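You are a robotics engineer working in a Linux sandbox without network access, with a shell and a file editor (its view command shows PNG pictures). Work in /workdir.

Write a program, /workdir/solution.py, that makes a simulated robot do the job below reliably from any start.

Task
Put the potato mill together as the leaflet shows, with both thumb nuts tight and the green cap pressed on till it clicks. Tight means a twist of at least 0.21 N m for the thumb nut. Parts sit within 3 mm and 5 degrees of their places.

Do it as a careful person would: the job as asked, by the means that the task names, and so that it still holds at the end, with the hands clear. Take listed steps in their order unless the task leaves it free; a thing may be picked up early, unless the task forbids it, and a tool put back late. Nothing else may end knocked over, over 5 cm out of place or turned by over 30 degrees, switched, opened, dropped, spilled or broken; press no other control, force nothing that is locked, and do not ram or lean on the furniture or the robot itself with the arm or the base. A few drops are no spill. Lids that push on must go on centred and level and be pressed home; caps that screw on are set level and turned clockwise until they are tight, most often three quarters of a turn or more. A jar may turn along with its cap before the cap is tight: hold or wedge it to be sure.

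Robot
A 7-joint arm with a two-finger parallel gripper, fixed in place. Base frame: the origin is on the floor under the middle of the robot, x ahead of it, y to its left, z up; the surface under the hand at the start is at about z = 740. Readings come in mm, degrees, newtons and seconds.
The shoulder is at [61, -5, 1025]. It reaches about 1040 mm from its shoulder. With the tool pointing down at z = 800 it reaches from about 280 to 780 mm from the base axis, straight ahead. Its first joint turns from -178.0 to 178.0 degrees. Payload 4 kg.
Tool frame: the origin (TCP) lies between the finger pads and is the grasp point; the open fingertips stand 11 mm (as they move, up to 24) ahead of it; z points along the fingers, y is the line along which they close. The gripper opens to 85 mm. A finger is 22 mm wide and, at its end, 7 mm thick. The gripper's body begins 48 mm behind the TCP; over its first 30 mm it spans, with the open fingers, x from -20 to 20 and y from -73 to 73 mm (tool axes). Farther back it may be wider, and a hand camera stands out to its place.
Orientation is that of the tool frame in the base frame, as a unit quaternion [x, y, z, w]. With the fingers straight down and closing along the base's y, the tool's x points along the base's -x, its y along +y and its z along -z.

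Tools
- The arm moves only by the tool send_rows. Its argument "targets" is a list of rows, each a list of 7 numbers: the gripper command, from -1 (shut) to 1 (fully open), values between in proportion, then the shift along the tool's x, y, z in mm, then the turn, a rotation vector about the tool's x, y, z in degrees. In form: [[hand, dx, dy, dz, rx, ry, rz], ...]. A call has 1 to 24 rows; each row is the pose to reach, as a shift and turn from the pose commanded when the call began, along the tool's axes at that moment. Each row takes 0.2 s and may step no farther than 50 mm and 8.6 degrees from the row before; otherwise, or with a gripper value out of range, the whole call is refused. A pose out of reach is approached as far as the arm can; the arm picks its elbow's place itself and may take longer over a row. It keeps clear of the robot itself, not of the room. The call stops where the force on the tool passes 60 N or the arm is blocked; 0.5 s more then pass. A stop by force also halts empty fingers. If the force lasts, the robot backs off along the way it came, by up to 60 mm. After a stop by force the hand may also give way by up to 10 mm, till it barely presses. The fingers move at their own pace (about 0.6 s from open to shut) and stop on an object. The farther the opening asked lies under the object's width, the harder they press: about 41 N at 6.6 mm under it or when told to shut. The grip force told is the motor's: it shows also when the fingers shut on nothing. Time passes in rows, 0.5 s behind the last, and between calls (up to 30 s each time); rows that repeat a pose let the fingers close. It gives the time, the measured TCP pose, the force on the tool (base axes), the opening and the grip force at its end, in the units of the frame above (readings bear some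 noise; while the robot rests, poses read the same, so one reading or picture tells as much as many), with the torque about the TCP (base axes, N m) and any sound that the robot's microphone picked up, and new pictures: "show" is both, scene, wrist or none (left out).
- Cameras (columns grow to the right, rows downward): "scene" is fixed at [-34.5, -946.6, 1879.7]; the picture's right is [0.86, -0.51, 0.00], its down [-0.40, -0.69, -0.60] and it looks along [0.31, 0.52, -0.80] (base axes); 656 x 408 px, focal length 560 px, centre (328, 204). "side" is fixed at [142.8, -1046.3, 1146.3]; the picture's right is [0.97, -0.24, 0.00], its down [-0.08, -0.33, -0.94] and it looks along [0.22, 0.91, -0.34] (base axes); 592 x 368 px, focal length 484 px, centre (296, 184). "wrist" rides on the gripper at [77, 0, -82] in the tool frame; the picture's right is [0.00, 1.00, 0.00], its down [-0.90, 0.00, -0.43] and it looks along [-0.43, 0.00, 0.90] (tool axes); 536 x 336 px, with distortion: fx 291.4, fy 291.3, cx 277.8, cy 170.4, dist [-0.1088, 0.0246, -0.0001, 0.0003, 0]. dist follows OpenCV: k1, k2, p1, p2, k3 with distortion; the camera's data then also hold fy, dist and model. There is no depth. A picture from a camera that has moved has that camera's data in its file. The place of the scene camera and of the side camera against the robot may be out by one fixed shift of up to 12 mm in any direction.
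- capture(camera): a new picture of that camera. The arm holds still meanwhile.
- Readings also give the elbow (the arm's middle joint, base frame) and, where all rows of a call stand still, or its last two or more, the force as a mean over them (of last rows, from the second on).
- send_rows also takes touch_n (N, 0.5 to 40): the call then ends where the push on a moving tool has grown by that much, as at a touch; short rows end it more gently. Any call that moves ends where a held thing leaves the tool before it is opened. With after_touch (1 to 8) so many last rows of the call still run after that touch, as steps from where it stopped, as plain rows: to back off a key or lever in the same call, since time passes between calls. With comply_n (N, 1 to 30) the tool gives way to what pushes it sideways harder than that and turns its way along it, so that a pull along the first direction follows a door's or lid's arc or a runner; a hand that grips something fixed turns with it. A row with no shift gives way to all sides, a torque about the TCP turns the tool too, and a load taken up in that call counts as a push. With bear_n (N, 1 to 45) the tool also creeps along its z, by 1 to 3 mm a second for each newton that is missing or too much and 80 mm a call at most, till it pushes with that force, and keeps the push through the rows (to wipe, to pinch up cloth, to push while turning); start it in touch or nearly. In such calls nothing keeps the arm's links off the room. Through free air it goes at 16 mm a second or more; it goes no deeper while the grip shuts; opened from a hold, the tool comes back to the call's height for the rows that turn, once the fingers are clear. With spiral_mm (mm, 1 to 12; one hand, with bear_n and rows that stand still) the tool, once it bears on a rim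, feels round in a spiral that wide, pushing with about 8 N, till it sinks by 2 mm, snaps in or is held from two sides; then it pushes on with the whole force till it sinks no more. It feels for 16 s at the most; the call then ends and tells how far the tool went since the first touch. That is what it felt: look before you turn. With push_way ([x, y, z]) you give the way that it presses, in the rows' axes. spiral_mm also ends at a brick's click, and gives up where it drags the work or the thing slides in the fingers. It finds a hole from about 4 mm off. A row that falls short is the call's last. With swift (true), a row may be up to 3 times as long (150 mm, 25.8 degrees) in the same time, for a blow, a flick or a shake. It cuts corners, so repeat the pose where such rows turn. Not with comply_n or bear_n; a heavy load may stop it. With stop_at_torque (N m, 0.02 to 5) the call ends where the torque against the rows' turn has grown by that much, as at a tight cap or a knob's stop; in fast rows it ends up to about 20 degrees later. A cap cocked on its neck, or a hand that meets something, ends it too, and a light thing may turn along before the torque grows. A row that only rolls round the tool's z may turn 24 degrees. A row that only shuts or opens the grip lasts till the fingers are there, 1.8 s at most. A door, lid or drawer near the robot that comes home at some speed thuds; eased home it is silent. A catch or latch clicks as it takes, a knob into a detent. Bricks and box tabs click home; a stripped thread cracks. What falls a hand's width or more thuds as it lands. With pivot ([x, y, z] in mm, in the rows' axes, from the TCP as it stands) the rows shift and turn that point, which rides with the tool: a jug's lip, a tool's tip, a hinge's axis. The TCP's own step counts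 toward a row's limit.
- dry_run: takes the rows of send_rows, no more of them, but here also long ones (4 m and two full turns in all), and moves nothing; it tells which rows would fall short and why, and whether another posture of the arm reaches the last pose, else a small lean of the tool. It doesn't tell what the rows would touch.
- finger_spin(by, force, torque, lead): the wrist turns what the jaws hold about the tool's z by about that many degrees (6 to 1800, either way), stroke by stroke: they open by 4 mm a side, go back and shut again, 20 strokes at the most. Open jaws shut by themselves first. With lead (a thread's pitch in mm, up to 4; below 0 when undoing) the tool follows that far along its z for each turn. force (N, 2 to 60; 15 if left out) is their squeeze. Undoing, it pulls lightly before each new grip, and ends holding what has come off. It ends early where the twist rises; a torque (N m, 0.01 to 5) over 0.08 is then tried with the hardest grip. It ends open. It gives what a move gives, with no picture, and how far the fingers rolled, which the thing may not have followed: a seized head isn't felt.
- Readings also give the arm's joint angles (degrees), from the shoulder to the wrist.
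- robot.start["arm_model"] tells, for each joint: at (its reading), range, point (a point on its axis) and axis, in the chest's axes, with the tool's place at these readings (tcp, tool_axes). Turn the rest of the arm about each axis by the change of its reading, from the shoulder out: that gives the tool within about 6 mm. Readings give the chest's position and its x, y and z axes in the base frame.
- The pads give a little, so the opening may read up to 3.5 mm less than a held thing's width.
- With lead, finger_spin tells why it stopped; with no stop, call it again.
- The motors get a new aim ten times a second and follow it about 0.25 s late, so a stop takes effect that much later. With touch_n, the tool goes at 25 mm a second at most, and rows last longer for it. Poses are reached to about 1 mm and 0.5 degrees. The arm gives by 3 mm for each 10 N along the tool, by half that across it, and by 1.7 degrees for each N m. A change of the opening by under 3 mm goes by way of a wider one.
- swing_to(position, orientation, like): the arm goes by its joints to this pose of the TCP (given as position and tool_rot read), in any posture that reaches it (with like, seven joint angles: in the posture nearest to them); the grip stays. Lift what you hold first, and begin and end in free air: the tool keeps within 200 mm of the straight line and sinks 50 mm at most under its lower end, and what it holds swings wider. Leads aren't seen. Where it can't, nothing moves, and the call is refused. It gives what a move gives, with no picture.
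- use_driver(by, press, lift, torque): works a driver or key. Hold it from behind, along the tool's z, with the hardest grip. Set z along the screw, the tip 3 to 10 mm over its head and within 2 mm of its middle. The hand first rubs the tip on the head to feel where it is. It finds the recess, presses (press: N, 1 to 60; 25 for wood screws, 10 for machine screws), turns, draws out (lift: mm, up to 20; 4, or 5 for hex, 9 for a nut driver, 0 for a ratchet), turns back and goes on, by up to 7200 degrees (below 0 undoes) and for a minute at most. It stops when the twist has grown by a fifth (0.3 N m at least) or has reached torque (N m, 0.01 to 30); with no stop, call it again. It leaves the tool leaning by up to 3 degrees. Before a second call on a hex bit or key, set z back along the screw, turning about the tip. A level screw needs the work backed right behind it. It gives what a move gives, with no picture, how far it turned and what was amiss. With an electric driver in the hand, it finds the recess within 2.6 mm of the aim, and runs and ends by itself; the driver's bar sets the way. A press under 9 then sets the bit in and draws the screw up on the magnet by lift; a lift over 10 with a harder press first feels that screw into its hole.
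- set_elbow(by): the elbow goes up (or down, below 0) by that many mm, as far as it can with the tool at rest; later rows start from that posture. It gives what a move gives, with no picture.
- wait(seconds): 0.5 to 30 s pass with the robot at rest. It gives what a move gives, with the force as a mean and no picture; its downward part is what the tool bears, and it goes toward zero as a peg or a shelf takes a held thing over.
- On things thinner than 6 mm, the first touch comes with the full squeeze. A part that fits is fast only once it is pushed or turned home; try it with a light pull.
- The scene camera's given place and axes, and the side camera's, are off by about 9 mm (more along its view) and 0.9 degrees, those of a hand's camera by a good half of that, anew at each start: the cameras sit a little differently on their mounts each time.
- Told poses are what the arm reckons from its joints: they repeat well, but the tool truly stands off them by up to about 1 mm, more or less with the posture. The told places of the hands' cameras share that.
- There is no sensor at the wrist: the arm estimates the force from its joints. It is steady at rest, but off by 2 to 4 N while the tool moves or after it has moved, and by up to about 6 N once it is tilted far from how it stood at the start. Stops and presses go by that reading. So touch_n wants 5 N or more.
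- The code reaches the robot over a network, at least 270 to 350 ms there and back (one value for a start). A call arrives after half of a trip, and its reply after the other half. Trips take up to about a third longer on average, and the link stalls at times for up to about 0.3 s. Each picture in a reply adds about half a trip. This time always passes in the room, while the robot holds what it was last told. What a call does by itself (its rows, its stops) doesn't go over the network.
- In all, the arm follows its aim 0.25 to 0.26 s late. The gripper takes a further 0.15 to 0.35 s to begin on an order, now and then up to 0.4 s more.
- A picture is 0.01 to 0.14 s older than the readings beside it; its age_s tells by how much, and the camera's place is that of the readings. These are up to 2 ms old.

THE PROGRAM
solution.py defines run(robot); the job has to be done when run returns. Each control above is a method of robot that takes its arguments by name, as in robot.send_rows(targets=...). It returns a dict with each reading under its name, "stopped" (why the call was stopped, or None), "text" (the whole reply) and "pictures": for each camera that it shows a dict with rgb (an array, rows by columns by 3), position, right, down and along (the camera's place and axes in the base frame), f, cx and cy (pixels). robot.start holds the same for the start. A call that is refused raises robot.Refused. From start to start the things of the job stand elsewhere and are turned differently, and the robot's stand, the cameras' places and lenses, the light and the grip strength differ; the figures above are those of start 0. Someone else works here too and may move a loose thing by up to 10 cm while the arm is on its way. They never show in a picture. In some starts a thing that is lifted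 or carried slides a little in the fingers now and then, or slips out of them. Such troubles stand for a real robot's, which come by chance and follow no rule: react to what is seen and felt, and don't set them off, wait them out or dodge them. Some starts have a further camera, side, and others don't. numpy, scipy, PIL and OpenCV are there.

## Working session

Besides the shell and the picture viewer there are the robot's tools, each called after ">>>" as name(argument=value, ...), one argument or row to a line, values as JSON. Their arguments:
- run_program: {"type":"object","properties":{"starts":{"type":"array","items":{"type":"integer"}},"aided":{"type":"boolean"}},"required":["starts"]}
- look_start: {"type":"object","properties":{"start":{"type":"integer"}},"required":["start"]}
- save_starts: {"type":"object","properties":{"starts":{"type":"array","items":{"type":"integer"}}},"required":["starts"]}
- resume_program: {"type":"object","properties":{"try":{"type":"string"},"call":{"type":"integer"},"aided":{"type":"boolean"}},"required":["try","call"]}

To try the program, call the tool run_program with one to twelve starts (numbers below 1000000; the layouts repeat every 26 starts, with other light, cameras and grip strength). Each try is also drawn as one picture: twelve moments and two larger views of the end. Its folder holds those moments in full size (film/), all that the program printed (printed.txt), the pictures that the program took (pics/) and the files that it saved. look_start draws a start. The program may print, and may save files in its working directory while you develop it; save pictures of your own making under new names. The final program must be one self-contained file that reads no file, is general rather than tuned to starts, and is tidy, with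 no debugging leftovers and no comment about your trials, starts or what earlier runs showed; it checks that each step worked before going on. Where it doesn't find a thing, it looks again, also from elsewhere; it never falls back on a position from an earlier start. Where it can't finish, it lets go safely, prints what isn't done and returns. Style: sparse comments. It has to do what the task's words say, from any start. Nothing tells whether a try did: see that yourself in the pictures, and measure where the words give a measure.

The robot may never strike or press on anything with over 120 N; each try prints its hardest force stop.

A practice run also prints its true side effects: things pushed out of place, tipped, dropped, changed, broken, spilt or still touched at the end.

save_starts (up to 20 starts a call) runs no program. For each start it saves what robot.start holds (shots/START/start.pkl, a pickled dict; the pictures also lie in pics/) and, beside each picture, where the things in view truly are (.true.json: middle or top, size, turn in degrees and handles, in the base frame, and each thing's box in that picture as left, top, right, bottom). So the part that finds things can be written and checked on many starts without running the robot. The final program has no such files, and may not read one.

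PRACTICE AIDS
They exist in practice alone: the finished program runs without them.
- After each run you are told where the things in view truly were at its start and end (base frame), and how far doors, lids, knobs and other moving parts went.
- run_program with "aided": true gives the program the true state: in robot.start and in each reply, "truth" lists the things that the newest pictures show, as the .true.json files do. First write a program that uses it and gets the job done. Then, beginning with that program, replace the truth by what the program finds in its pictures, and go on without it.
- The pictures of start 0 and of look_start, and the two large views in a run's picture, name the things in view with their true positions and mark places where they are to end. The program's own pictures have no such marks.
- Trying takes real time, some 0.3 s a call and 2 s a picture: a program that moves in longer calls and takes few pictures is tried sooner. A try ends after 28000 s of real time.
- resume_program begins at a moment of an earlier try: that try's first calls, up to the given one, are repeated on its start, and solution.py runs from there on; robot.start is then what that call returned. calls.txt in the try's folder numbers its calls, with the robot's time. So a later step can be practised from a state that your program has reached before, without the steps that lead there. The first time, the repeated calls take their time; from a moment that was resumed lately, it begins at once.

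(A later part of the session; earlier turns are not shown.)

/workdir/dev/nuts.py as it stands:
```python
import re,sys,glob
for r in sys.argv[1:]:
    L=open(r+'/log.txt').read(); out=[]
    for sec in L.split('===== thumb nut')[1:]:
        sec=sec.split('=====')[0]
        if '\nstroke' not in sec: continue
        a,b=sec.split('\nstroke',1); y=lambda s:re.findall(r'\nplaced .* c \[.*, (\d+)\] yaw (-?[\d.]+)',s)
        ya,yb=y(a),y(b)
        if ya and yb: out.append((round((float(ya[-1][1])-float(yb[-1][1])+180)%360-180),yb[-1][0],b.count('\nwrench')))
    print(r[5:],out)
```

>>> run_program(
  starts=[53,55,60,3,12,20,23],
  aided=true,
)

```text
start 53: the program ran to its end; ended at 1337 s after 529 calls; force stops 0; side effects: none; picture: runs/028_start53/film.png
truly, at the start (base frame, mm): mill base middle [55.0, 479.0, 821.0], turned -21.0 degrees; catch bowl middle [-178.0, 339.0, 766.0], turned -93.0 degrees; mill hopper middle [-252.0, 534.0, 766.0], turned -24.0 degrees; sieve disc middle [307.0, 342.0, 749.0], turned -4.0 degrees; paddle spindle middle [147.0, 306.0, 799.0], turned -82.0 degrees; brass collar middle [236.0, 534.0, 752.0], turned 71.0 degrees; black sleeve middle [228.0, 319.0, 770.0], turned -84.0 degrees; cream sleeve middle [439.0, 372.0, 766.0], turned -124.0 degrees; black sleeve middle [395.0, 310.0, 770.0], turned -165.0 degrees; cream sleeve middle [481.0, 531.0, 776.0], turned 54.0 degrees; bridge bar middle [89.0, 308.0, 746.0], turned 1.0 degrees; mill crank middle [393.0, 439.0, 765.0], turned 4.0 degrees; thumb nut middle [520.0, 338.0, 747.0], turned 104.0 degrees; thumb nut middle [496.0, 421.0, 747.0], turned -5.0 degrees; end cap middle [-88.0, 293.0, 749.0], turned 179.0 degrees; parts stand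 middle [391.0, 563.0, 756.0], turned -1.0 degrees
truly, at the end (base frame, mm): mill base middle [55.0, 478.0, 821.0], turned -21.0 degrees; catch bowl middle [55.0, 478.0, 784.0], turned -70.0 degrees; mill hopper middle [54.0, 477.0, 844.0], turned -21.0 degrees; sieve disc middle [54.0, 478.0, 831.0], turned 3.0 degrees; paddle spindle middle [54.0, 478.0, 872.0], turned -20.0 degrees; brass collar middle [54.0, 477.0, 865.0], turned 82.0 degrees; black sleeve middle [142.0, 444.0, 788.0], turned -70.0 degrees; cream sleeve middle [-33.0, 511.0, 852.0], turned -24.0 degrees; black sleeve middle [-33.0, 511.0, 788.0], turned -90.0 degrees; cream sleeve middle [142.0, 444.0, 852.0], turned 138.0 degrees; bridge bar middle [55.0, 477.0, 884.0], turned 159.0 degrees; mill crank middle [53.0, 478.0, 919.0], turned 160.0 degrees; thumb nut middle [-33.0, 511.0, 897.0], turned 155.0 degrees; thumb nut middle [142.0, 444.0, 897.0], turned 152.0 degrees; end cap middle [55.0, 478.0, 918.0], turned 173.0 degrees; leaflet middle [120.0, 753.0, 873.0], turned 3.0 degrees
done

start 55: the program ran to its end; ended at 889 s after 437 calls; force stops 0; side effects: pm collar on the floor; picture: runs/028_start55/film.png
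truly, at the start (base frame, mm): mill base middle [262.0, 555.0, 821.0], turned -96.0 degrees; catch bowl middle [-82.0, 358.0, 766.0], turned 165.0 degrees; mill hopper middle [-152.0, 588.0, 766.0], turned -178.0 degrees; sieve disc middle [378.0, 352.0, 749.0], turned 59.0 degrees; paddle spindle middle [80.0, 583.0, 788.0], turned -95.0 degrees; brass collar middle [582.0, 415.0, 752.0], turned -33.0 degrees; black sleeve middle [250.0, 375.0, 770.0], turned -157.0 degrees; cream sleeve middle [461.0, 576.0, 776.0], turned 17.0 degrees; black sleeve middle [381.0, 677.0, 770.0], turned -124.0 degrees; cream sleeve middle [512.0, 660.0, 766.0], turned -159.0 degrees; bridge bar middle [113.0, 394.0, 746.0], turned 70.0 degrees; mill crank middle [509.0, 353.0, 765.0], turned 105.0 degrees; thumb nut middle [480.0, 453.0, 747.0], turned -177.0 degrees; thumb nut middle [599.0, 352.0, 747.0], turned 97.0 degrees; end cap middle [27.0, 473.0, 749.0], turned 67.0 degrees; parts stand middle [462.0, 565.0, 756.0], turned 0.0 degrees
truly, at the end (base frame, mm): mill base middle [262.0, 555.0, 821.0], turned -96.0 degrees; catch bowl middle [261.0, 556.0, 784.0], turned 131.0 degrees; mill hopper middle [262.0, 555.0, 844.0], turned 84.0 degrees; sieve disc middle [262.0, 555.0, 831.0], turned 92.0 degrees; paddle spindle middle [262.0, 555.0, 873.0], turned -95.0 degrees; brass collar middle [1391.0, 727.0, 12.0], turned -59.0 degrees; black sleeve middle [252.0, 461.0, 788.0], turned -134.0 degrees; cream sleeve middle [272.0, 649.0, 852.0], turned -2.0 degrees; black sleeve middle [272.0, 649.0, 788.0], turned -148.0 degrees; cream sleeve middle [252.0, 462.0, 852.0], turned -119.0 degrees; bridge bar middle [113.0, 394.0, 746.0], turned 70.0 degrees; mill crank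 middle [509.0, 353.0, 765.0], turned 105.0 degrees; thumb nut middle [480.0, 453.0, 747.0], turned -177.0 degrees; thumb nut middle [599.0, 352.0, 747.0], turned 97.0 degrees; end cap middle [27.0, 473.0, 749.0], turned 67.0 degrees
bowl: it is not where it was
bowl: it does not show in its place
brass collar: it slipped out of the fingers
failed it was not found

start 60: the program ran to its end; ended at 2548 s after 937 calls; force stops 0; side effects: none; picture: runs/028_start60/film.png
truly, at the start (base frame, mm): mill base middle [180.0, 544.0, 821.0], turned 1.0 degrees; catch bowl middle [-171.0, 373.0, 766.0], turned 58.0 degrees; mill hopper middle [-161.0, 624.0, 766.0], turned -125.0 degrees; sieve disc middle [395.0, 380.0, 749.0], turned 0.0 degrees; paddle spindle middle [272.0, 420.0, 788.0], turned 163.0 degrees; brass collar middle [291.0, 661.0, 752.0], turned 61.0 degrees; black sleeve middle [516.0, 712.0, 770.0], turned 27.0 degrees; cream sleeve middle [365.0, 531.0, 776.0], turned -7.0 degrees; black sleeve middle [430.0, 575.0, 780.0], turned 98.0 degrees; cream sleeve middle [471.0, 360.0, 766.0], turned -96.0 degrees; bridge bar middle [150.0, 374.0, 746.0], turned 13.0 degrees; mill crank middle [413.0, 463.0, 765.0], turned -3.0 degrees; thumb nut middle [609.0, 434.0, 747.0], turned 79.0 degrees; thumb nut middle [520.0, 357.0, 747.0], turned -51.0 degrees; end cap middle [3.0, 395.0, 749.0], turned -104.0 degrees
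truly, at the end (base frame, mm): mill base middle [179.0, 544.0, 821.0], turned 1.0 degrees; catch bowl middle [180.0, 543.0, 784.0], turned -46.0 degrees; mill hopper middle [179.0, 545.0, 844.0], turned -179.0 degrees; sieve disc middle [178.0, 544.0, 831.0], turned 69.0 degrees; paddle spindle middle [178.0, 544.0, 872.0], turned -178.0 degrees; brass collar middle [178.0, 543.0, 865.0], turned -7.0 degrees; black sleeve middle [85.0, 542.0, 788.0], turned 134.0 degrees; cream sleeve middle [85.0, 542.0, 852.0], turned -19.0 degrees; black sleeve middle [273.0, 546.0, 788.0], turned 92.0 degrees; cream sleeve middle [273.0, 547.0, 852.0], turned -109.0 degrees; bridge bar middle [178.0, 544.0, 884.0], turned 1.0 degrees; mill crank middle [413.0, 463.0, 765.0], turned -3.0 degrees; thumb nut middle [273.0, 546.0, 897.0], turned -10.0 degrees; thumb nut middle [85.0, 542.0, 897.0], turned 153.0 degrees; end cap middle [3.0, 395.0, 749.0], turned -104.0 degrees; parts stand middle [451.0, 580.0, 756.0], turned 6.0 degrees
thumb nut: it slipped out of the fingers
thumb nut: the grip missed it
thumb nut: the arm was stopped: stopped in row 3: the arm was blocked; the commanded pose is now the measured one
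thumb nut: it does not show in its place
failed it is not tight on the bridge

start 3: the program ran to its end; ended at 2142 s after 866 calls; force stops 0; side effects: pm nut0 was dropped, not set down; pm bridge was dropped, not set down; pm crank was dropped, not set down; pm collar was dropped, not set down; picture: runs/028_start3/film.png
truly, at the start (base frame, mm): mill base middle [262.0, 555.0, 821.0], turned -96.0 degrees; catch bowl middle [-82.0, 358.0, 766.0], turned 165.0 degrees; mill hopper middle [-152.0, 588.0, 766.0], turned -178.0 degrees; sieve disc middle [378.0, 352.0, 749.0], turned 59.0 degrees; paddle spindle middle [80.0, 583.0, 788.0], turned -95.0 degrees; brass collar middle [582.0, 415.0, 752.0], turned -33.0 degrees; black sleeve middle [250.0, 375.0, 770.0], turned -157.0 degrees; cream sleeve middle [461.0, 576.0, 776.0], turned 17.0 degrees; black sleeve middle [381.0, 677.0, 770.0], turned -124.0 degrees; cream sleeve middle [512.0, 660.0, 766.0], turned -159.0 degrees; bridge bar middle [113.0, 394.0, 746.0], turned 70.0 degrees; mill crank middle [509.0, 353.0, 765.0], turned 105.0 degrees; thumb nut middle [480.0, 453.0, 747.0], turned -177.0 degrees; thumb nut middle [599.0, 352.0, 747.0], turned 97.0 degrees; end cap middle [27.0, 473.0, 749.0], turned 67.0 degrees; leaflet middle [242.0, 808.0, 873.0], turned 0.0 degrees
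truly, at the end (base frame, mm): mill base middle [262.0, 555.0, 821.0], turned -96.0 degrees; catch bowl middle [263.0, 556.0, 784.0], turned 115.0 degrees; mill hopper middle [262.0, 555.0, 844.0], turned 84.0 degrees; sieve disc middle [261.0, 556.0, 831.0], turned 90.0 degrees; paddle spindle middle [261.0, 556.0, 873.0], turned -110.0 degrees; brass collar middle [261.0, 555.0, 865.0], turned 84.0 degrees; black sleeve middle [252.0, 462.0, 788.0], turned -134.0 degrees; cream sleeve middle [272.0, 648.0, 852.0], turned 0.0 degrees; black sleeve middle [272.0, 648.0, 788.0], turned -134.0 degrees; cream sleeve middle [252.0, 462.0, 852.0], turned -119.0 degrees; bridge bar middle [262.0, 556.0, 884.0], turned 84.0 degrees; mill crank middle [-146.0, 636.0, 751.0], turned -167.0 degrees; thumb nut middle [252.0, 462.0, 905.0], turned 7.0 degrees; thumb nut middle [272.0, 648.0, 905.0], turned 153.0 degrees; end cap middle [27.0, 473.0, 749.0], turned 67.0 degrees
brass collar: it slipped out of the fingers
bridge: it slipped out of the fingers
thumb nut: it slipped out of the fingers
thumb nut: it slipped out of the fingers
crank: it slipped out of the fingers
crank: it slipped out of the fingers
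crank: the grip missed it
crank: the grip missed it
crank: the grip missed it
crank: the grip missed it
crank: the grip missed it
crank: the grip missed it
crank: the grip missed it
crank: the grip missed it
crank: the grip missed it
failed it would not go into its place

start 12: the program ran to its end; ended at 951 s after 330 calls; force stops 0; side effects: none; picture: runs/028_start12/film.png
truly, at the start (base frame, mm): mill base middle [518.0, -142.0, 821.0], turned -3.0 degrees; catch bowl middle [331.0, 207.0, 766.0], turned 174.0 degrees; mill hopper middle [548.0, 267.0, 766.0], turned 16.0 degrees; sieve disc middle [363.0, -296.0, 749.0], turned 177.0 degrees; paddle spindle middle [580.0, -274.0, 798.0], turned 163.0 degrees; brass collar middle [457.0, -499.0, 752.0], turned 103.0 degrees; black sleeve middle [346.0, -103.0, 770.0], turned 121.0 degrees; cream sleeve middle [363.0, -214.0, 766.0], turned -168.0 degrees; black sleeve middle [391.0, -443.0, 770.0], turned -60.0 degrees; cream sleeve middle [420.0, -376.0, 766.0], turned -171.0 degrees; bridge bar middle [288.0, -51.0, 746.0], turned -91.0 degrees; mill crank middle [690.0, -449.0, 765.0], turned 168.0 degrees; thumb nut middle [242.0, -317.0, 747.0], turned 140.0 degrees; thumb nut middle [315.0, -425.0, 747.0], turned -27.0 degrees; end cap middle [342.0, -168.0, 749.0], turned -136.0 degrees; parts stand middle [528.0, -365.0, 756.0], turned -90.0 degrees
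truly, at the end (base frame, mm): mill base middle [518.0, -142.0, 821.0], turned -3.0 degrees; catch bowl middle [519.0, -142.0, 784.0], turned 110.0 degrees; mill hopper middle [518.0, -142.0, 844.0], turned -3.0 degrees; sieve disc middle [518.0, -141.0, 831.0], turned -154.0 degrees; paddle spindle middle [512.0, -151.0, 872.0], turned 168.0 degrees; brass collar middle [457.0, -499.0, 752.0], turned 103.0 degrees; black sleeve middle [612.0, -148.0, 788.0], turned 109.0 degrees; cream sleeve middle [363.0, -214.0, 766.0], turned -168.0 degrees; black sleeve middle [425.0, -137.0, 788.0], turned -49.0 degrees; cream sleeve middle [420.0, -376.0, 766.0], turned -171.0 degrees; bridge bar middle [288.0, -51.0, 746.0], turned -91.0 degrees; mill crank middle [690.0, -449.0, 765.0], turned 168.0 degrees; thumb nut middle [242.0, -317.0, 747.0], turned 140.0 degrees; thumb nut middle [315.0, -425.0, 747.0], turned -27.0 degrees; end cap middle [342.0, -168.0, 749.0], turned -136.0 degrees; leaflet middle [759.0, -95.0, 873.0], turned -90.0 degrees
bowl: it does not show in its place
spindle: it slipped out of the fingers
failed it was not found

start 20: the program ran to its end; ended at 2847 s after 1133 calls; force stops 0; side effects: pm bowl was dropped, not set down; pm hopper was dropped, not set down; pm crank was dropped, not set down; pm nut0 was dropped, not set down; picture: runs/028_start20/film.png
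truly, at the start (base frame, mm): mill base middle [195.0, 553.0, 821.0], turned 9.0 degrees; catch bowl middle [-110.0, 407.0, 766.0], turned -111.0 degrees; mill hopper middle [-133.0, 642.0, 766.0], turned 105.0 degrees; sieve disc middle [393.0, 317.0, 749.0], turned 20.0 degrees; paddle spindle middle [532.0, 712.0, 788.0], turned -160.0 degrees; brass collar middle [280.0, 397.0, 752.0], turned -78.0 degrees; black sleeve middle [600.0, 384.0, 770.0], turned -149.0 degrees; cream sleeve middle [609.0, 548.0, 766.0], turned -63.0 degrees; black sleeve middle [633.0, 751.0, 770.0], turned 150.0 degrees; cream sleeve middle [550.0, 371.0, 766.0], turned -94.0 degrees; bridge bar middle [141.0, 388.0, 746.0], turned 5.0 degrees; mill crank middle [575.0, 469.0, 765.0], turned -18.0 degrees; thumb nut middle [501.0, 390.0, 747.0], turned 43.0 degrees; thumb nut middle [366.0, 443.0, 747.0], turned -120.0 degrees; end cap middle [-1.0, 344.0, 749.0], turned 130.0 degrees
truly, at the end (base frame, mm): mill base middle [195.0, 552.0, 821.0], turned 10.0 degrees; catch bowl middle [195.0, 552.0, 784.0], turned -121.0 degrees; mill hopper middle [195.0, 552.0, 844.0], turned 10.0 degrees; sieve disc middle [195.0, 553.0, 831.0], turned 79.0 degrees; paddle spindle middle [195.0, 553.0, 873.0], turned -170.0 degrees; brass collar middle [195.0, 552.0, 865.0], turned -22.0 degrees; black sleeve middle [287.0, 568.0, 788.0], turned -48.0 degrees; cream sleeve middle [102.0, 537.0, 852.0], turned -86.0 degrees; black sleeve middle [102.0, 537.0, 788.0], turned -95.0 degrees; cream sleeve middle [287.0, 567.0, 852.0], turned -99.0 degrees; bridge bar middle [195.0, 552.0, 884.0], turned 10.0 degrees; mill crank middle [-111.0, 602.0, 751.0], turned 16.0 degrees; thumb nut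 middle [102.0, 537.0, 905.0], turned 71.0 degrees; thumb nut middle [288.0, 568.0, 905.0], turned -163.0 degrees; end cap middle [-1.0, 344.0, 749.0], turned 130.0 degrees; leaflet middle [203.0, 801.0, 873.0], turned 2.0 degrees
black sleeve: it slipped out of the fingers
black sleeve: it slipped out of the fingers
black sleeve: it slipped out of the fingers
bowl: it slipped out of the fingers
hopper: it slipped out of the fingers
sieve disc: it slipped out of the fingers
thumb nut: it slipped out of the fingers
thumb nut: it slipped out of the fingers
thumb nut: it slipped out of the fingers
thumb nut: the grip missed it
crank: it slipped out of the fingers
crank: it slipped out of the fingers
crank: the grip missed it
crank: the grip missed it
crank: the grip missed it
crank: the grip missed it
crank: the grip missed it
crank: the grip missed it
crank: the grip missed it
crank: the grip missed it
failed it would not go into its place

start 23: the program ran to its end; ended at 1393 s after 510 calls; force stops 0; side effects: none; picture: runs/028_start23/film.png
truly, at the start (base frame, mm): mill base middle [51.0, 500.0, 821.0], turned -11.0 degrees; catch bowl middle [-250.0, 382.0, 766.0], turned -133.0 degrees; mill hopper middle [-214.0, 654.0, 766.0], turned -83.0 degrees; sieve disc middle [191.0, 277.0, 749.0], turned 131.0 degrees; paddle spindle middle [396.0, 733.0, 788.0], turned -57.0 degrees; brass collar middle [392.0, 272.0, 752.0], turned -113.0 degrees; black sleeve middle [253.0, 421.0, 770.0], turned -31.0 degrees; cream sleeve middle [412.0, 637.0, 766.0], turned 110.0 degrees; black sleeve middle [369.0, 660.0, 770.0], turned -110.0 degrees; cream sleeve middle [372.0, 620.0, 749.0], turned 174.0 degrees; bridge bar middle [-30.0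, 294.0, 746.0], turned 166.0 degrees; mill crank middle [348.0, 424.0, 765.0], turned 5.0 degrees; thumb nut middle [322.0, 360.0, 747.0], turned -12.0 degrees; thumb nut middle [485.0, 448.0, 747.0], turned 11.0 degrees; end cap middle [51.0, 619.0, 749.0], turned 64.0 degrees; leaflet middle [95.0, 759.0, 873.0], turned 0.0 degrees
truly, at the end (base frame, mm): mill base middle [51.0, 500.0, 821.0], turned -11.0 degrees; catch bowl middle [52.0, 501.0, 784.0], turned -100.0 degrees; mill hopper middle [51.0, 500.0, 844.0], turned -11.0 degrees; sieve disc middle [51.0, 501.0, 831.0], turned 146.0 degrees; paddle spindle middle [51.0, 501.0, 873.0], turned -21.0 degrees; brass collar middle [392.0, 272.0, 752.0], turned -113.0 degrees; black sleeve middle [143.0, 481.0, 788.0], turned 176.0 degrees; cream sleeve middle [-41.0, 517.0, 852.0], turned 55.0 degrees; black sleeve middle [-41.0, 518.0, 788.0], turned -127.0 degrees; cream sleeve middle [34.0, 486.0, 834.0], turned 66.0 degrees; bridge bar middle [-30.0, 294.0, 746.0], turned 166.0 degrees; mill crank middle [348.0, 424.0, 765.0], turned 5.0 degrees; thumb nut middle [322.0, 360.0, 747.0], turned -12.0 degrees; thumb nut middle [485.0, 448.0, 747.0], turned 11.0 degrees; end cap middle [-190.0, 500.0, 749.0], turned 154.0 degrees; leaflet middle [87.0, 766.0, 873.0], turned -3.0 degrees
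black sleeve: it slipped out of the fingers
spindle: it slipped out of the fingers
spindle: it slipped out of the fingers
spindle: it slipped out of the fingers
cream sleeve: it slipped out of the fingers
cream sleeve: it slipped out of the fingers
cream sleeve: the grip missed it
failed no grip was found for it
```

```bash
cd /workdir; export OMP_NUM_THREADS=1 OPENBLAS_NUM_THREADS=1; python dev/nuts.py runs/028_start53 runs/028_start60; for s in 53 60; do echo == $s; grep -E '^(wrench|stroke)' runs/028_start$s/log.txt | awk '{ if($1=="stroke") printf "\n stroke %s: ", $2; else { t=($0~/torque/)?"T":(($0~/held/)?"H":(($0~/stopped/)?"S":".")); printf "%s%s%d ", ($2=="0.24"?"~":""), t, $NF } } END {print ""}' | cut -c1-260; done; awk '/===== thumb nut/{f=1} f' runs/028_start60/log.txt | grep -v -E '^  #|^wrench' | cut -c1-200
```

```text
028_start53 [(32, '897', 20), (35, '897', 20)]
028_start60 [(31, '897', 20), (41, '897', 80)]
== 53

 stroke 0.0: .26 .26 .26 .26 .26 .27 .26 .26 .26 .26 .26 .27 .26 .26 .26 .26 ~.26 ~T26 ~T26 ~T25 
 stroke 0.0: .26 .26 .26 .26 .26 .26 T26 .26 .26 .26 .26 .26 .26 .27 .26 .27 ~T26 ~T27 ~T27 ~T27 
== 60

 stroke 0.0: .23 .23 .24 T24 .24 .23 .23 .23 .24 .23 .23 .24 .23 .23 .24 T23 ~T24 ~T23 ~T23 ~T24 
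 stroke 0.0: .23 .23 .23 .23 .23 .23 .23 .23 .23 T24 T23 .24 T24 .23 .24 T24 ~T24 ~T23 ~T23 ~T23 
 stroke 0.0: .23 .23 .24 .23 .23 .24 .23 .24 T23 .23 .23 .23 T24 .23 .23 .23 ~T23 ~T23 ~T23 ~T23 
 stroke 0.0: .23 .23 .23 .23 .23 .23 .24 .23 .24 .23 .24 .24 .24 T24 .24 .23 ~T23 ~.24 ~T24 ~T24 
 stroke 0.0: .23 .24 .24 .23 T23 .23 .23 T24 .23 .23 .24 .24 .23 .23 .24 .23 ~T23 ~T23 ~T24 ~T23 
===== thumb nut 242 492
plan [('thumb nut', 0, 3)] 0
pick thumb nut lean 0.0 cost 3.04 support 0.85 moved 1.35 TRUE-est [-1.3, 0.3, -0.5] c [520, 357, 747] yaw -51.0/-105 tilt 0/0.0
width 29.4 29
TROUBLE it slipped out of the fingers
base now [0.0, 0.0, 0.0] TRUE-est [-1.1, 0.1, 0.7] c [180, 544, 821] yaw 1.0/1 tilt 0/0.1
found thumb nut [36.98, 0.9] TRUE-est [-0.8, 0.6, -0.5] c [558, 322, 747] yaw 131.0/0 tilt 180/180.0
base now [0.0, 0.0, 0.0] TRUE-est [-1.1, 0.1, 0.7] c [180, 544, 821] yaw 1.0/1 tilt 0/0.1
found thumb nut [31.11, 0.83] TRUE-est [-1.0, 0.6, -0.5] c [558, 322, 747] yaw 131.0/0 tilt 180/180.0
plan [('thumb nut', 0, 4)] 0
pick thumb nut lean 0.0 cost 4.37 support 0.86 moved 0.27 TRUE-est [-1.6, 0.4, -0.5] c [609, 434, 747] yaw 79.0/-105 tilt 0/0.0
width 30.1 29
in hand 0.84 0.84 shift [-0.13, 0.15, 0.03] turn [-0.0, 0.02, -0.0] TRUE-est [-1.6, 0.0, -0.5] c [253, 540, 931] yaw 20.0/-164 tilt 0/0.3
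mate [126, 118] [-0.09, 0.39, -0.03] [0.04, 0.04, -0.04] TRUE-est [-1.0, -0.2, 0.7] c [180, 544, 821] yaw 1.0/1 tilt 0/0.1
in hand 0.86 0.86 shift [-0.07, 0.0, 0.1] turn [-0.02, -0.0, -0.0] TRUE-est [-1.5, 0.2, -0.4] c [273, 545, 920] yaw 20.0/-164 tilt 0/0.3
mate [211, 200] [-0.11, -0.09, 0.27] [0.01, -0.07, 0.02] TRUE-est [-0.8, -0.1, 0.4] c [180, 544, 821] yaw 1.0/1 tilt 0/0.1
down left 1.2 rise 12.0 [0.61, 0.18] [0.9, -1.3, 0.1]
placed 0.86 [0.05, -0.17, 0.0] TRUE-est [-1.1, 0.5, 1.1] c [274, 546, 905] yaw 20.0/-164 tilt 0/0.1
stroke 0.0 12 [68.54, 43.41, -0.0, 66.09, 0.04, 70.35, 88.44] [68.54, 43.41, -0.0, 66.09, 0.04, 70.35, -87.56]
placed 0.84 [0.91, -0.03, 0.0] TRUE-est [-0.6, 0.5, -0.2] c [275, 546, 897] yaw -11.0/1 tilt 0/0.1
===== thumb nut 386 940
plan [('thumb nut', -126, 17), ('thumb nut', -45, 22)] 0
pick thumb nut lean -126 cost 17.04 support 0.75 moved 0.61 TRUE-est [-0.5, 0.9, -0.5] c [558, 322, 747] yaw 131.0/0 tilt 180/180.0
width 0.0 29
TROUBLE the grip missed it
base now [0.0, 0.0, 0.0] TRUE-est [0.2, -0.1, 0.4] c [181, 544, 821] yaw 1.0/1 tilt 0/0.1
found thumb nut [32.74, 0.88] TRUE-est [-0.8, 0.5, -0.5] c [614, 346, 747] yaw 130.0/0 tilt 180/180.0
base now [0.0, 0.0, 0.0] TRUE-est [0.2, -0.1, 0.4] c [181, 544, 821] yaw 1.0/1 tilt 0/0.1
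found thumb nut [33.22, 0.85] TRUE-est [-1.0, 0.6, -0.5] c [614, 346, 747] yaw 130.0/0 tilt 180/180.0
plan [('thumb nut', -126, 18), ('thumb nut', -45, 22)] 0
pick thumb nut lean -126 cost 17.55 support 0.78 moved 1.0 TRUE-est [-0.6, -0.4, -0.5] c [614, 346, 747] yaw 130.0/-45 tilt 180/180.0
width 29.4 29
in hand 0.81 0.81 shift [-0.0, 0.11, 0.01] turn [-0.04, 0.08, -0.05] TRUE-est [-1.6, 0.5, -0.1] c [-112, 553, 789] yaw 146.0/-150 tilt 90/89.9
plan [('thumb nut', -45, 22)] 0
TROUBLE the arm was stopped: stopped in row 3: the arm was blocked; the commanded pose is now the measured one
base now [1.45, -1.17, 0.0] TRUE-est [-1.3, 1.1, 0.4] c [181, 544, 821] yaw 1.0/1 tilt 0/0.1
found thumb nut [31.03, 0.89] TRUE-est [-0.8, 0.5, 0.4] c [-111, 551, 755] yaw -32.0/-32 tilt 90/90.0
base now [-0.32, -0.01, 0.0] TRUE-est [-1.0, 1.1, 0.4] c [181, 544, 821] yaw 1.0/1 tilt 0/0.1
found thumb nut [27.42, 0.86] TRUE-est [-0.9, 0.5, 0.4] c [-111, 551, 755] yaw -32.0/-32 tilt 90/90.0
plan [('thumb nut', -54, 22)] 0
pick thumb nut lean -54 cost 22.25 support 0.83 moved 0.3 TRUE-est [-1.2, 0.7, 0.4] c [-111, 551, 755] yaw -32.0/166 tilt 90/90.0
width 30.1 29
in hand 0.58 0.58 shift [-0.02, 0.11, 0.06] turn [-0.0, 0.0, 0.0] TRUE-est [-0.3, -0.1, 0.6] c [110, 542, 931] yaw -180.0/1 tilt 0/0.1
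mate [32, 30] [0.93, 0.25, 0.06] [-0.02, 0.04, -0.38] TRUE-est [-1.9, 0.8, 0.4] c [181, 544, 821] yaw 1.0/1 tilt 0/0.1
in hand 0.6 0.6 shift [-0.04, 0.0, 0.04] turn [0.01, 0.01, -0.01] TRUE-est [-0.7, -0.0, 1.0] c [88, 542, 922] yaw -180.0/1 tilt 0/0.1
mate [115, 82] [1.88, -0.14, -0.4] [-0.0, -0.03, -0.11] TRUE-est [-3.8, 1.0, 0.8] c [181, 544, 821] yaw 1.0/0 tilt 0/0.1
down left 5.65 rise 12.0 [0.72, 0.16] [0.1, -1.5, 0.8]
in hand 0.74 0.74 shift [-0.63, 0.03, -0.45] turn [0.01, 0.11, -0.01] TRUE-est [-0.3, 0.5, -0.4] c [90, 543, 921] yaw 180.0/0 tilt 4/0.2
mate [206, 143] [1.24, -0.09, -0.15] [0.04, -0.04, -0.15] TRUE-est [-5.0, 1.1, 0.9] c [181, 544, 821] yaw 1.0/0 tilt 0/0.2
down left 6.44 rise 12.0 [-0.38, -0.17] [-0.3, -1.3, -0.9]
felt 0.84 [-3.78, -0.07] [0.4, -2.2, -0.5]
placed 0.45 [1.44, -0.13, 0.0] TRUE-est [-4.3, -0.1, 1.9] c [87, 542, 905] yaw 178.0/0 tilt 0/0.2
TROUBLE it does not show in its place
base now [0.0, 0.0, 0.0] TRUE-est [-5.0, 1.1, 0.9] c [181, 544, 821] yaw 1.0/0 tilt 0/0.2
seated? [-1.31, -0.04, -1.66] 0.43
perched? 46.55 0.87 TRUE-est [-0.9, 0.0, 0.9] c [87, 542, 905] yaw 178.0/0 tilt 0/0.6
plan [('thumb nut', -12, 5)] 0
pick thumb nut lean -12.0 cost 5.2 support 0.85 moved 0.09 TRUE-est [-1.0, 0.1, 0.9] c [87, 542, 905] yaw 178.0/-45 tilt 0/0.6
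width 29.1 29
in hand 0.88 0.88 shift [0.02, 0.18, -0.05] turn [0.01, -0.11, -0.0] TRUE-est [-1.2, 0.7, -0.2] c [109, 532, 930] yaw -167.0/-30 tilt 0/0.5
mate [126, 107] [-0.11, 0.07, 0.43] [-0.07, 0.03, 0.78] TRUE-est [-4.9, 0.9, 0.5] c [181, 544, 821] yaw 1.0/1 tilt 0/0.1
in hand 0.85 0.85 shift [-0.04, -0.02, -0.05] turn [0.01, -0.1, -0.0] TRUE-est [-1.3, 0.7, 0.8] c [91, 542, 921] yaw -166.0/-29 tilt 1/0.4
mate [249, 203] [0.11, 0.15, 0.19] [0.02, -0.01, 0.02] TRUE-est [-5.0, 0.8, 0.3] c [181, 544, 821] yaw 1.0/1 tilt 0/0.1
down left 5.64 rise 12.0 [0.05, 0.28] [-0.1, -1.8, -0.1]
in hand 0.87 0.87 shift [-0.01, 0.03, 0.02] turn [0.0, -0.07, -0.0] TRUE-est [-1.0, 0.8, 0.4] c [91, 542, 921] yaw -166.0/-29 tilt 0/0.1
mate [391, 309] [0.25, 0.05, 0.18] [0.09, -0.09, -0.02] TRUE-est [-5.1, 0.9, 0.1] c [181, 544, 821] yaw 1.0/1 tilt 0/0.3
down left 5.98 rise 12.0 [-0.17, -0.31] [-0.1, -1.2, 0.5]
felt 0.78 [-4.17, 0.39] [0.0, -0.5, 0.0]
placed 0.86 [-1.63, -0.22, 0.0] TRUE-est [-1.1, 0.9, 1.2] c [87, 542, 905] yaw -166.0/-29 tilt 0/0.3
stroke 0.0 12 [86.74, 37.52, -0.0, 77.55, 0.21, 64.73, 86.23] [86.74, 37.52, -0.0, 77.55, 0.21, 64.73, -89.77]
placed 0.79 [-4.19, 0.69, 0.0] TRUE-est [-1.7, 0.2, -0.1] c [86, 542, 897] yaw 164.0/1 tilt 0/0.3
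base now [0.0, 0.0, 0.0] TRUE-est [-6.1, 0.9, 0.1] c [180, 544, 821] yaw 1.0/1 tilt 0/0.3
stroke 0.0 12 [86.74, 37.52, -0.0, 77.55, 0.21, 64.73, 86.23] [86.74, 37.52, -0.0, 77.55, 0.21, 64.73, -89.77]
placed 0.24 [0.64, 0.38, 0.0] TRUE-est [-6.5, 0.5, -0.1] c [86, 542, 897] yaw 158.0/1 tilt 0/0.3
base now [0.0, 0.0, 0.0] TRUE-est [-6.1, 0.9, 0.1] c [180, 544, 821] yaw 1.0/1 tilt 0/0.3
stroke 0.0 12 [86.74, 37.52, 0.0, 77.55, 0.21, 64.73, 86.23] [86.74, 37.52, 0.0, 77.55, 0.21, 64.73, -89.77]
placed 0.27 [0.31, 0.43, 0.0] TRUE-est [-7.2, 0.4, -0.1] c [85, 542, 897] yaw 155.0/1 tilt 0/0.3
base now [0.0, 0.0, 0.0] TRUE-est [-7.1, 0.9, 0.1] c [179, 544, 821] yaw 1.0/1 tilt 0/0.3
stroke 0.0 12 [86.74, 37.52, 0.0, 77.55, 0.21, 64.73, 86.23] [86.74, 37.52, 0.0, 77.55, 0.21, 64.73, -89.77]
placed 0.2 [-0.83, 0.56, 0.0] TRUE-est [-6.0, 0.3, -0.1] c [85, 542, 897] yaw 153.0/1 tilt 0/0.3
base now [0.0, 0.0, 0.0] TRUE-est [-7.1, 0.9, 0.1] c [179, 544, 821] yaw 1.0/1 tilt 0/0.3
FAILED it is not tight on the bridge 936 2546
real 4207.44 cpu 101.56 sim 2548.1
```

```bash
cd /workdir; for s in 3 20; do echo == $s; awk '/===== crank/{f=1} f' runs/028_start$s/log.txt | grep -v -E '^  #|^base now' | cut -c1-170 | head -32; done; sed -n 179,192p src/b_parts.py
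```

```text
== 3
===== crank 428 919
plan [('crank', 0, 5)] 0
pick crank lean 0.0 cost 4.76 support 0.77 moved 1.17 TRUE-est [-0.2, 1.2, 0.0] c [509, 353, 765] yaw 105.0/105 tilt 0/0.0
width 22.0 21.5
DROP crank 1 4
TROUBLE it slipped out of the fingers
found crank [59.15, 0.76] TRUE-est [-0.4, 1.6, 0.2] c [535, 430, 751] yaw -7.0/-7 tilt 90/90.0
found crank [55.7, 0.73] TRUE-est [-0.3, 1.6, 0.2] c [535, 430, 751] yaw -7.0/-7 tilt 90/90.0
plan [('crank', 0, 6), ('crank', -52, 34)] 0
pick crank lean 0.0 cost 5.52 support 0.65 moved 0.87 TRUE-est [-1.3, 1.4, 0.2] c [535, 430, 751] yaw -7.0/-8 tilt 90/90.0
width 14.0 14
in hand 0.71 0.71 shift [0.21, 0.41, 0.17] turn [0.03, -0.04, -0.3] TRUE-est [-1.6, 2.0, 0.4] c [-79, 592, 786] yaw -87.0/-87 tilt 90/90.1
plan [('crank', -52, 32), ('crank', 0, 5)] 0
pick crank lean -52 cost 32.12 support 0.79 moved 1.11 TRUE-est [-0.5, 0.9, 0.2] c [-79, 591, 751] yaw -87.0/-87 tilt 90/90.0
width 20.4 21.8
TROUBLE it slipped out of the fingers
found crank [56.68, 0.73] TRUE-est [-0.4, 2.2, 0.2] c [-82, 592, 751] yaw -91.0/-91 tilt 90/90.0
found crank [50.92, 0.73] TRUE-est [-0.9, 2.1, 0.2] c [-82, 592, 751] yaw -91.0/-91 tilt 90/90.0
plan [('crank', -52, 32), ('crank', 0, 5)] 0
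pick crank lean -52 cost 32.23 support 0.76 moved 1.09 TRUE-est [-0.5, 1.1, 0.2] c [-82, 592, 751] yaw -91.0/-91 tilt 90/90.0
width 0.0 21.8
TROUBLE the grip missed it
found crank [63.85, 0.77] TRUE-est [-0.7, 2.5, 0.2] c [-92, 596, 751] yaw -99.0/-98 tilt 90/90.0
found crank [60.0, 0.76] TRUE-est [-1.7, 2.3, 0.2] c [-92, 596, 751] yaw -99.0/-99 tilt 90/90.0
plan [('crank', -52, 33), ('crank', 0, 5)] 0
pick crank lean -52 cost 32.52 support 0.77 moved 0.82 TRUE-est [-1.3, 1.6, 0.2] c [-92, 596, 751] yaw -99.0/-99 tilt 90/90.0
width 0.0 21.8
TROUBLE the grip missed it
found crank [61.82, 0.75] TRUE-est [-1.3, 2.3, 0.2] c [-104, 599, 751] yaw -102.0/-102 tilt 90/90.0
found crank [67.16, 0.78] TRUE-est [-2.1, 2.0, 0.2] c [-104, 599, 751] yaw -102.0/-102 tilt 90/90.0
plan [('crank', -52, 33), ('crank', 0, 5)] 0
pick crank lean -52 cost 32.72 support 0.73 moved 1.0 TRUE-est [-1.3, 1.3, 0.2] c [-104, 599, 751] yaw -102.0/-102 tilt 90/90.0
== 20
===== crank 689 1553
plan [('crank', 0, 6)] 0
pick crank lean 0.0 cost 5.63 support 0.76 moved 1.1 TRUE-est [-2.4, 0.1, 0.0] c [575, 469, 765] yaw -18.0/-19 tilt 0/0.0
width 22.0 21.5
DROP crank 5 8
TROUBLE it slipped out of the fingers
found crank [43.87, 0.68] TRUE-est [-1.6, -0.8, 0.2] c [319, 463, 751] yaw -3.0/-3 tilt 90/90.0
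found crank [61.78, 0.75] TRUE-est [-1.4, -0.3, 0.2] c [319, 463, 751] yaw -3.0/-3 tilt 90/90.0
plan [('crank', -38, 33), ('crank', 0, 4)] 0
pick crank lean -38 cost 32.65 support 0.71 moved 0.44 TRUE-est [-1.7, 0.3, 0.2] c [319, 463, 751] yaw -3.0/-2 tilt 90/90.0
width 17.9 21.8
TROUBLE it slipped out of the fingers
found crank [70.21, 0.79] TRUE-est [-1.8, -0.8, 0.2] c [324, 466, 751] yaw 16.0/16 tilt 90/90.0
found crank [53.96, 0.71] TRUE-est [-1.8, -0.8, 0.2] c [324, 466, 751] yaw 16.0/16 tilt 90/90.0
plan [('crank', 52, 36), ('crank', 0, 4)] 0
pick crank lean 52 cost 36.25 support 0.7 moved 1.86 TRUE-est [-1.2, 0.4, 0.2] c [324, 466, 751] yaw 16.0/15 tilt 90/90.0
width 0.0 21.8
TROUBLE the grip missed it
found crank [53.96, 0.71] TRUE-est [-1.7, -0.8, 0.2] c [314, 473, 751] yaw 18.0/18 tilt 90/90.0
found crank [55.25, 0.72] TRUE-est [-2.0, -0.6, 0.2] c [314, 473, 751] yaw 18.0/18 tilt 90/90.0
plan [('crank', -52, 32), ('crank', 0, 4)] 0
pick crank lean -52 cost 32.31 support 0.64 moved 0.66 TRUE-est [-2.6, -0.3, 0.2] c [314, 473, 751] yaw 18.0/18 tilt 90/90.0
width 0.0 21.8
TROUBLE the grip missed it
found crank [59.28, 0.75] TRUE-est [-1.5, -0.8, 0.2] c [320, 467, 751] yaw 41.0/41 tilt 90/90.0
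found crank [54.32, 0.72] TRUE-est [-1.6, -0.2, 0.2] c [320, 467, 751] yaw 41.0/41 tilt 90/90.0
plan [('crank', -52, 34), ('crank', 0, 4)] 0
pick crank lean -52 cost 33.61 support 0.65 moved 0.72 TRUE-est [-2.3, -0.4, 0.2] c [320, 467, 751] yaw 41.0/42 tilt 90/90.0
width 0.0 21.8
TROUBLE the grip missed it
found crank [50.1, 0.77] TRUE-est [-2.3, -0.7, 0.2] c [338, 465, 751] yaw 71.0/71 tilt 90/90.0
found crank [52.04, 0.71] TRUE-est [-1.8, -0.1, 0.2] c [338, 465, 751] yaw 71.0/71 tilt 90/90.0
CRANK = Kind("crank", "grey", Shape(
    Box(7 * Z, [21.5, 21.5, 14]), Box(14.1 * Z, [9.7, 9.7, .1]), Box(5 * Z, [104, 12, 10]), rod(10.7, 0, 17, -52),
    Lathe([(0, 0), (8.8, 0), (8.8, 14), (6.3, 26), (10.9, 39.5), (6, 50), (0, 50)], 52)),
    grips=grips_at(7 * Z, 21.5, 5) + grips_at(7 * Z, 21.5, 5, (180,), cost=1.5)
    + [Grip(rz(-a) @ [52, 0, 39.5], 21.8, 0, lean, yaw=a, cost=22) for a in (90, -90) for lean in (38, -38, 52, -52)]
    + [g for roll in (90, -90) for g in grips_at(7 * Z, 14, 7, (0, 180), LEANS[:5], roll=roll, cost=2)],
    rests=[90, -90])
CAP = Kind("cap", "green", Shape(Lathe([(0, 12), (3.2, 12), (3.2, 0), (9.85, 0), (9.85, 15), (8.5, 17), (4, 18), (0, 18)])),
           ROUND, knob_grips(9, 20, 6.5, 18), [180, 90])
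STAND = Kind("parts stand", "wood", Shape(
    Box(5 * Z, [200, 125, 10]), Lathe([(9.5, 10), (9.5, 23), (4.4, 23), (4.4, 10)], -44.5, -27),
    *[rod(3.4, 10, 32, x, 37.5) for x in (-75, -25, 25, 75)]))
LEAFLET = Kind("leaflet", "paper", Shape(
    Box([0, -19, 132.7], [420, 3, 301], rx(-29)), Box([0, -27.3, 121.4], [408, .1, 264.5], rx(-29)),
```

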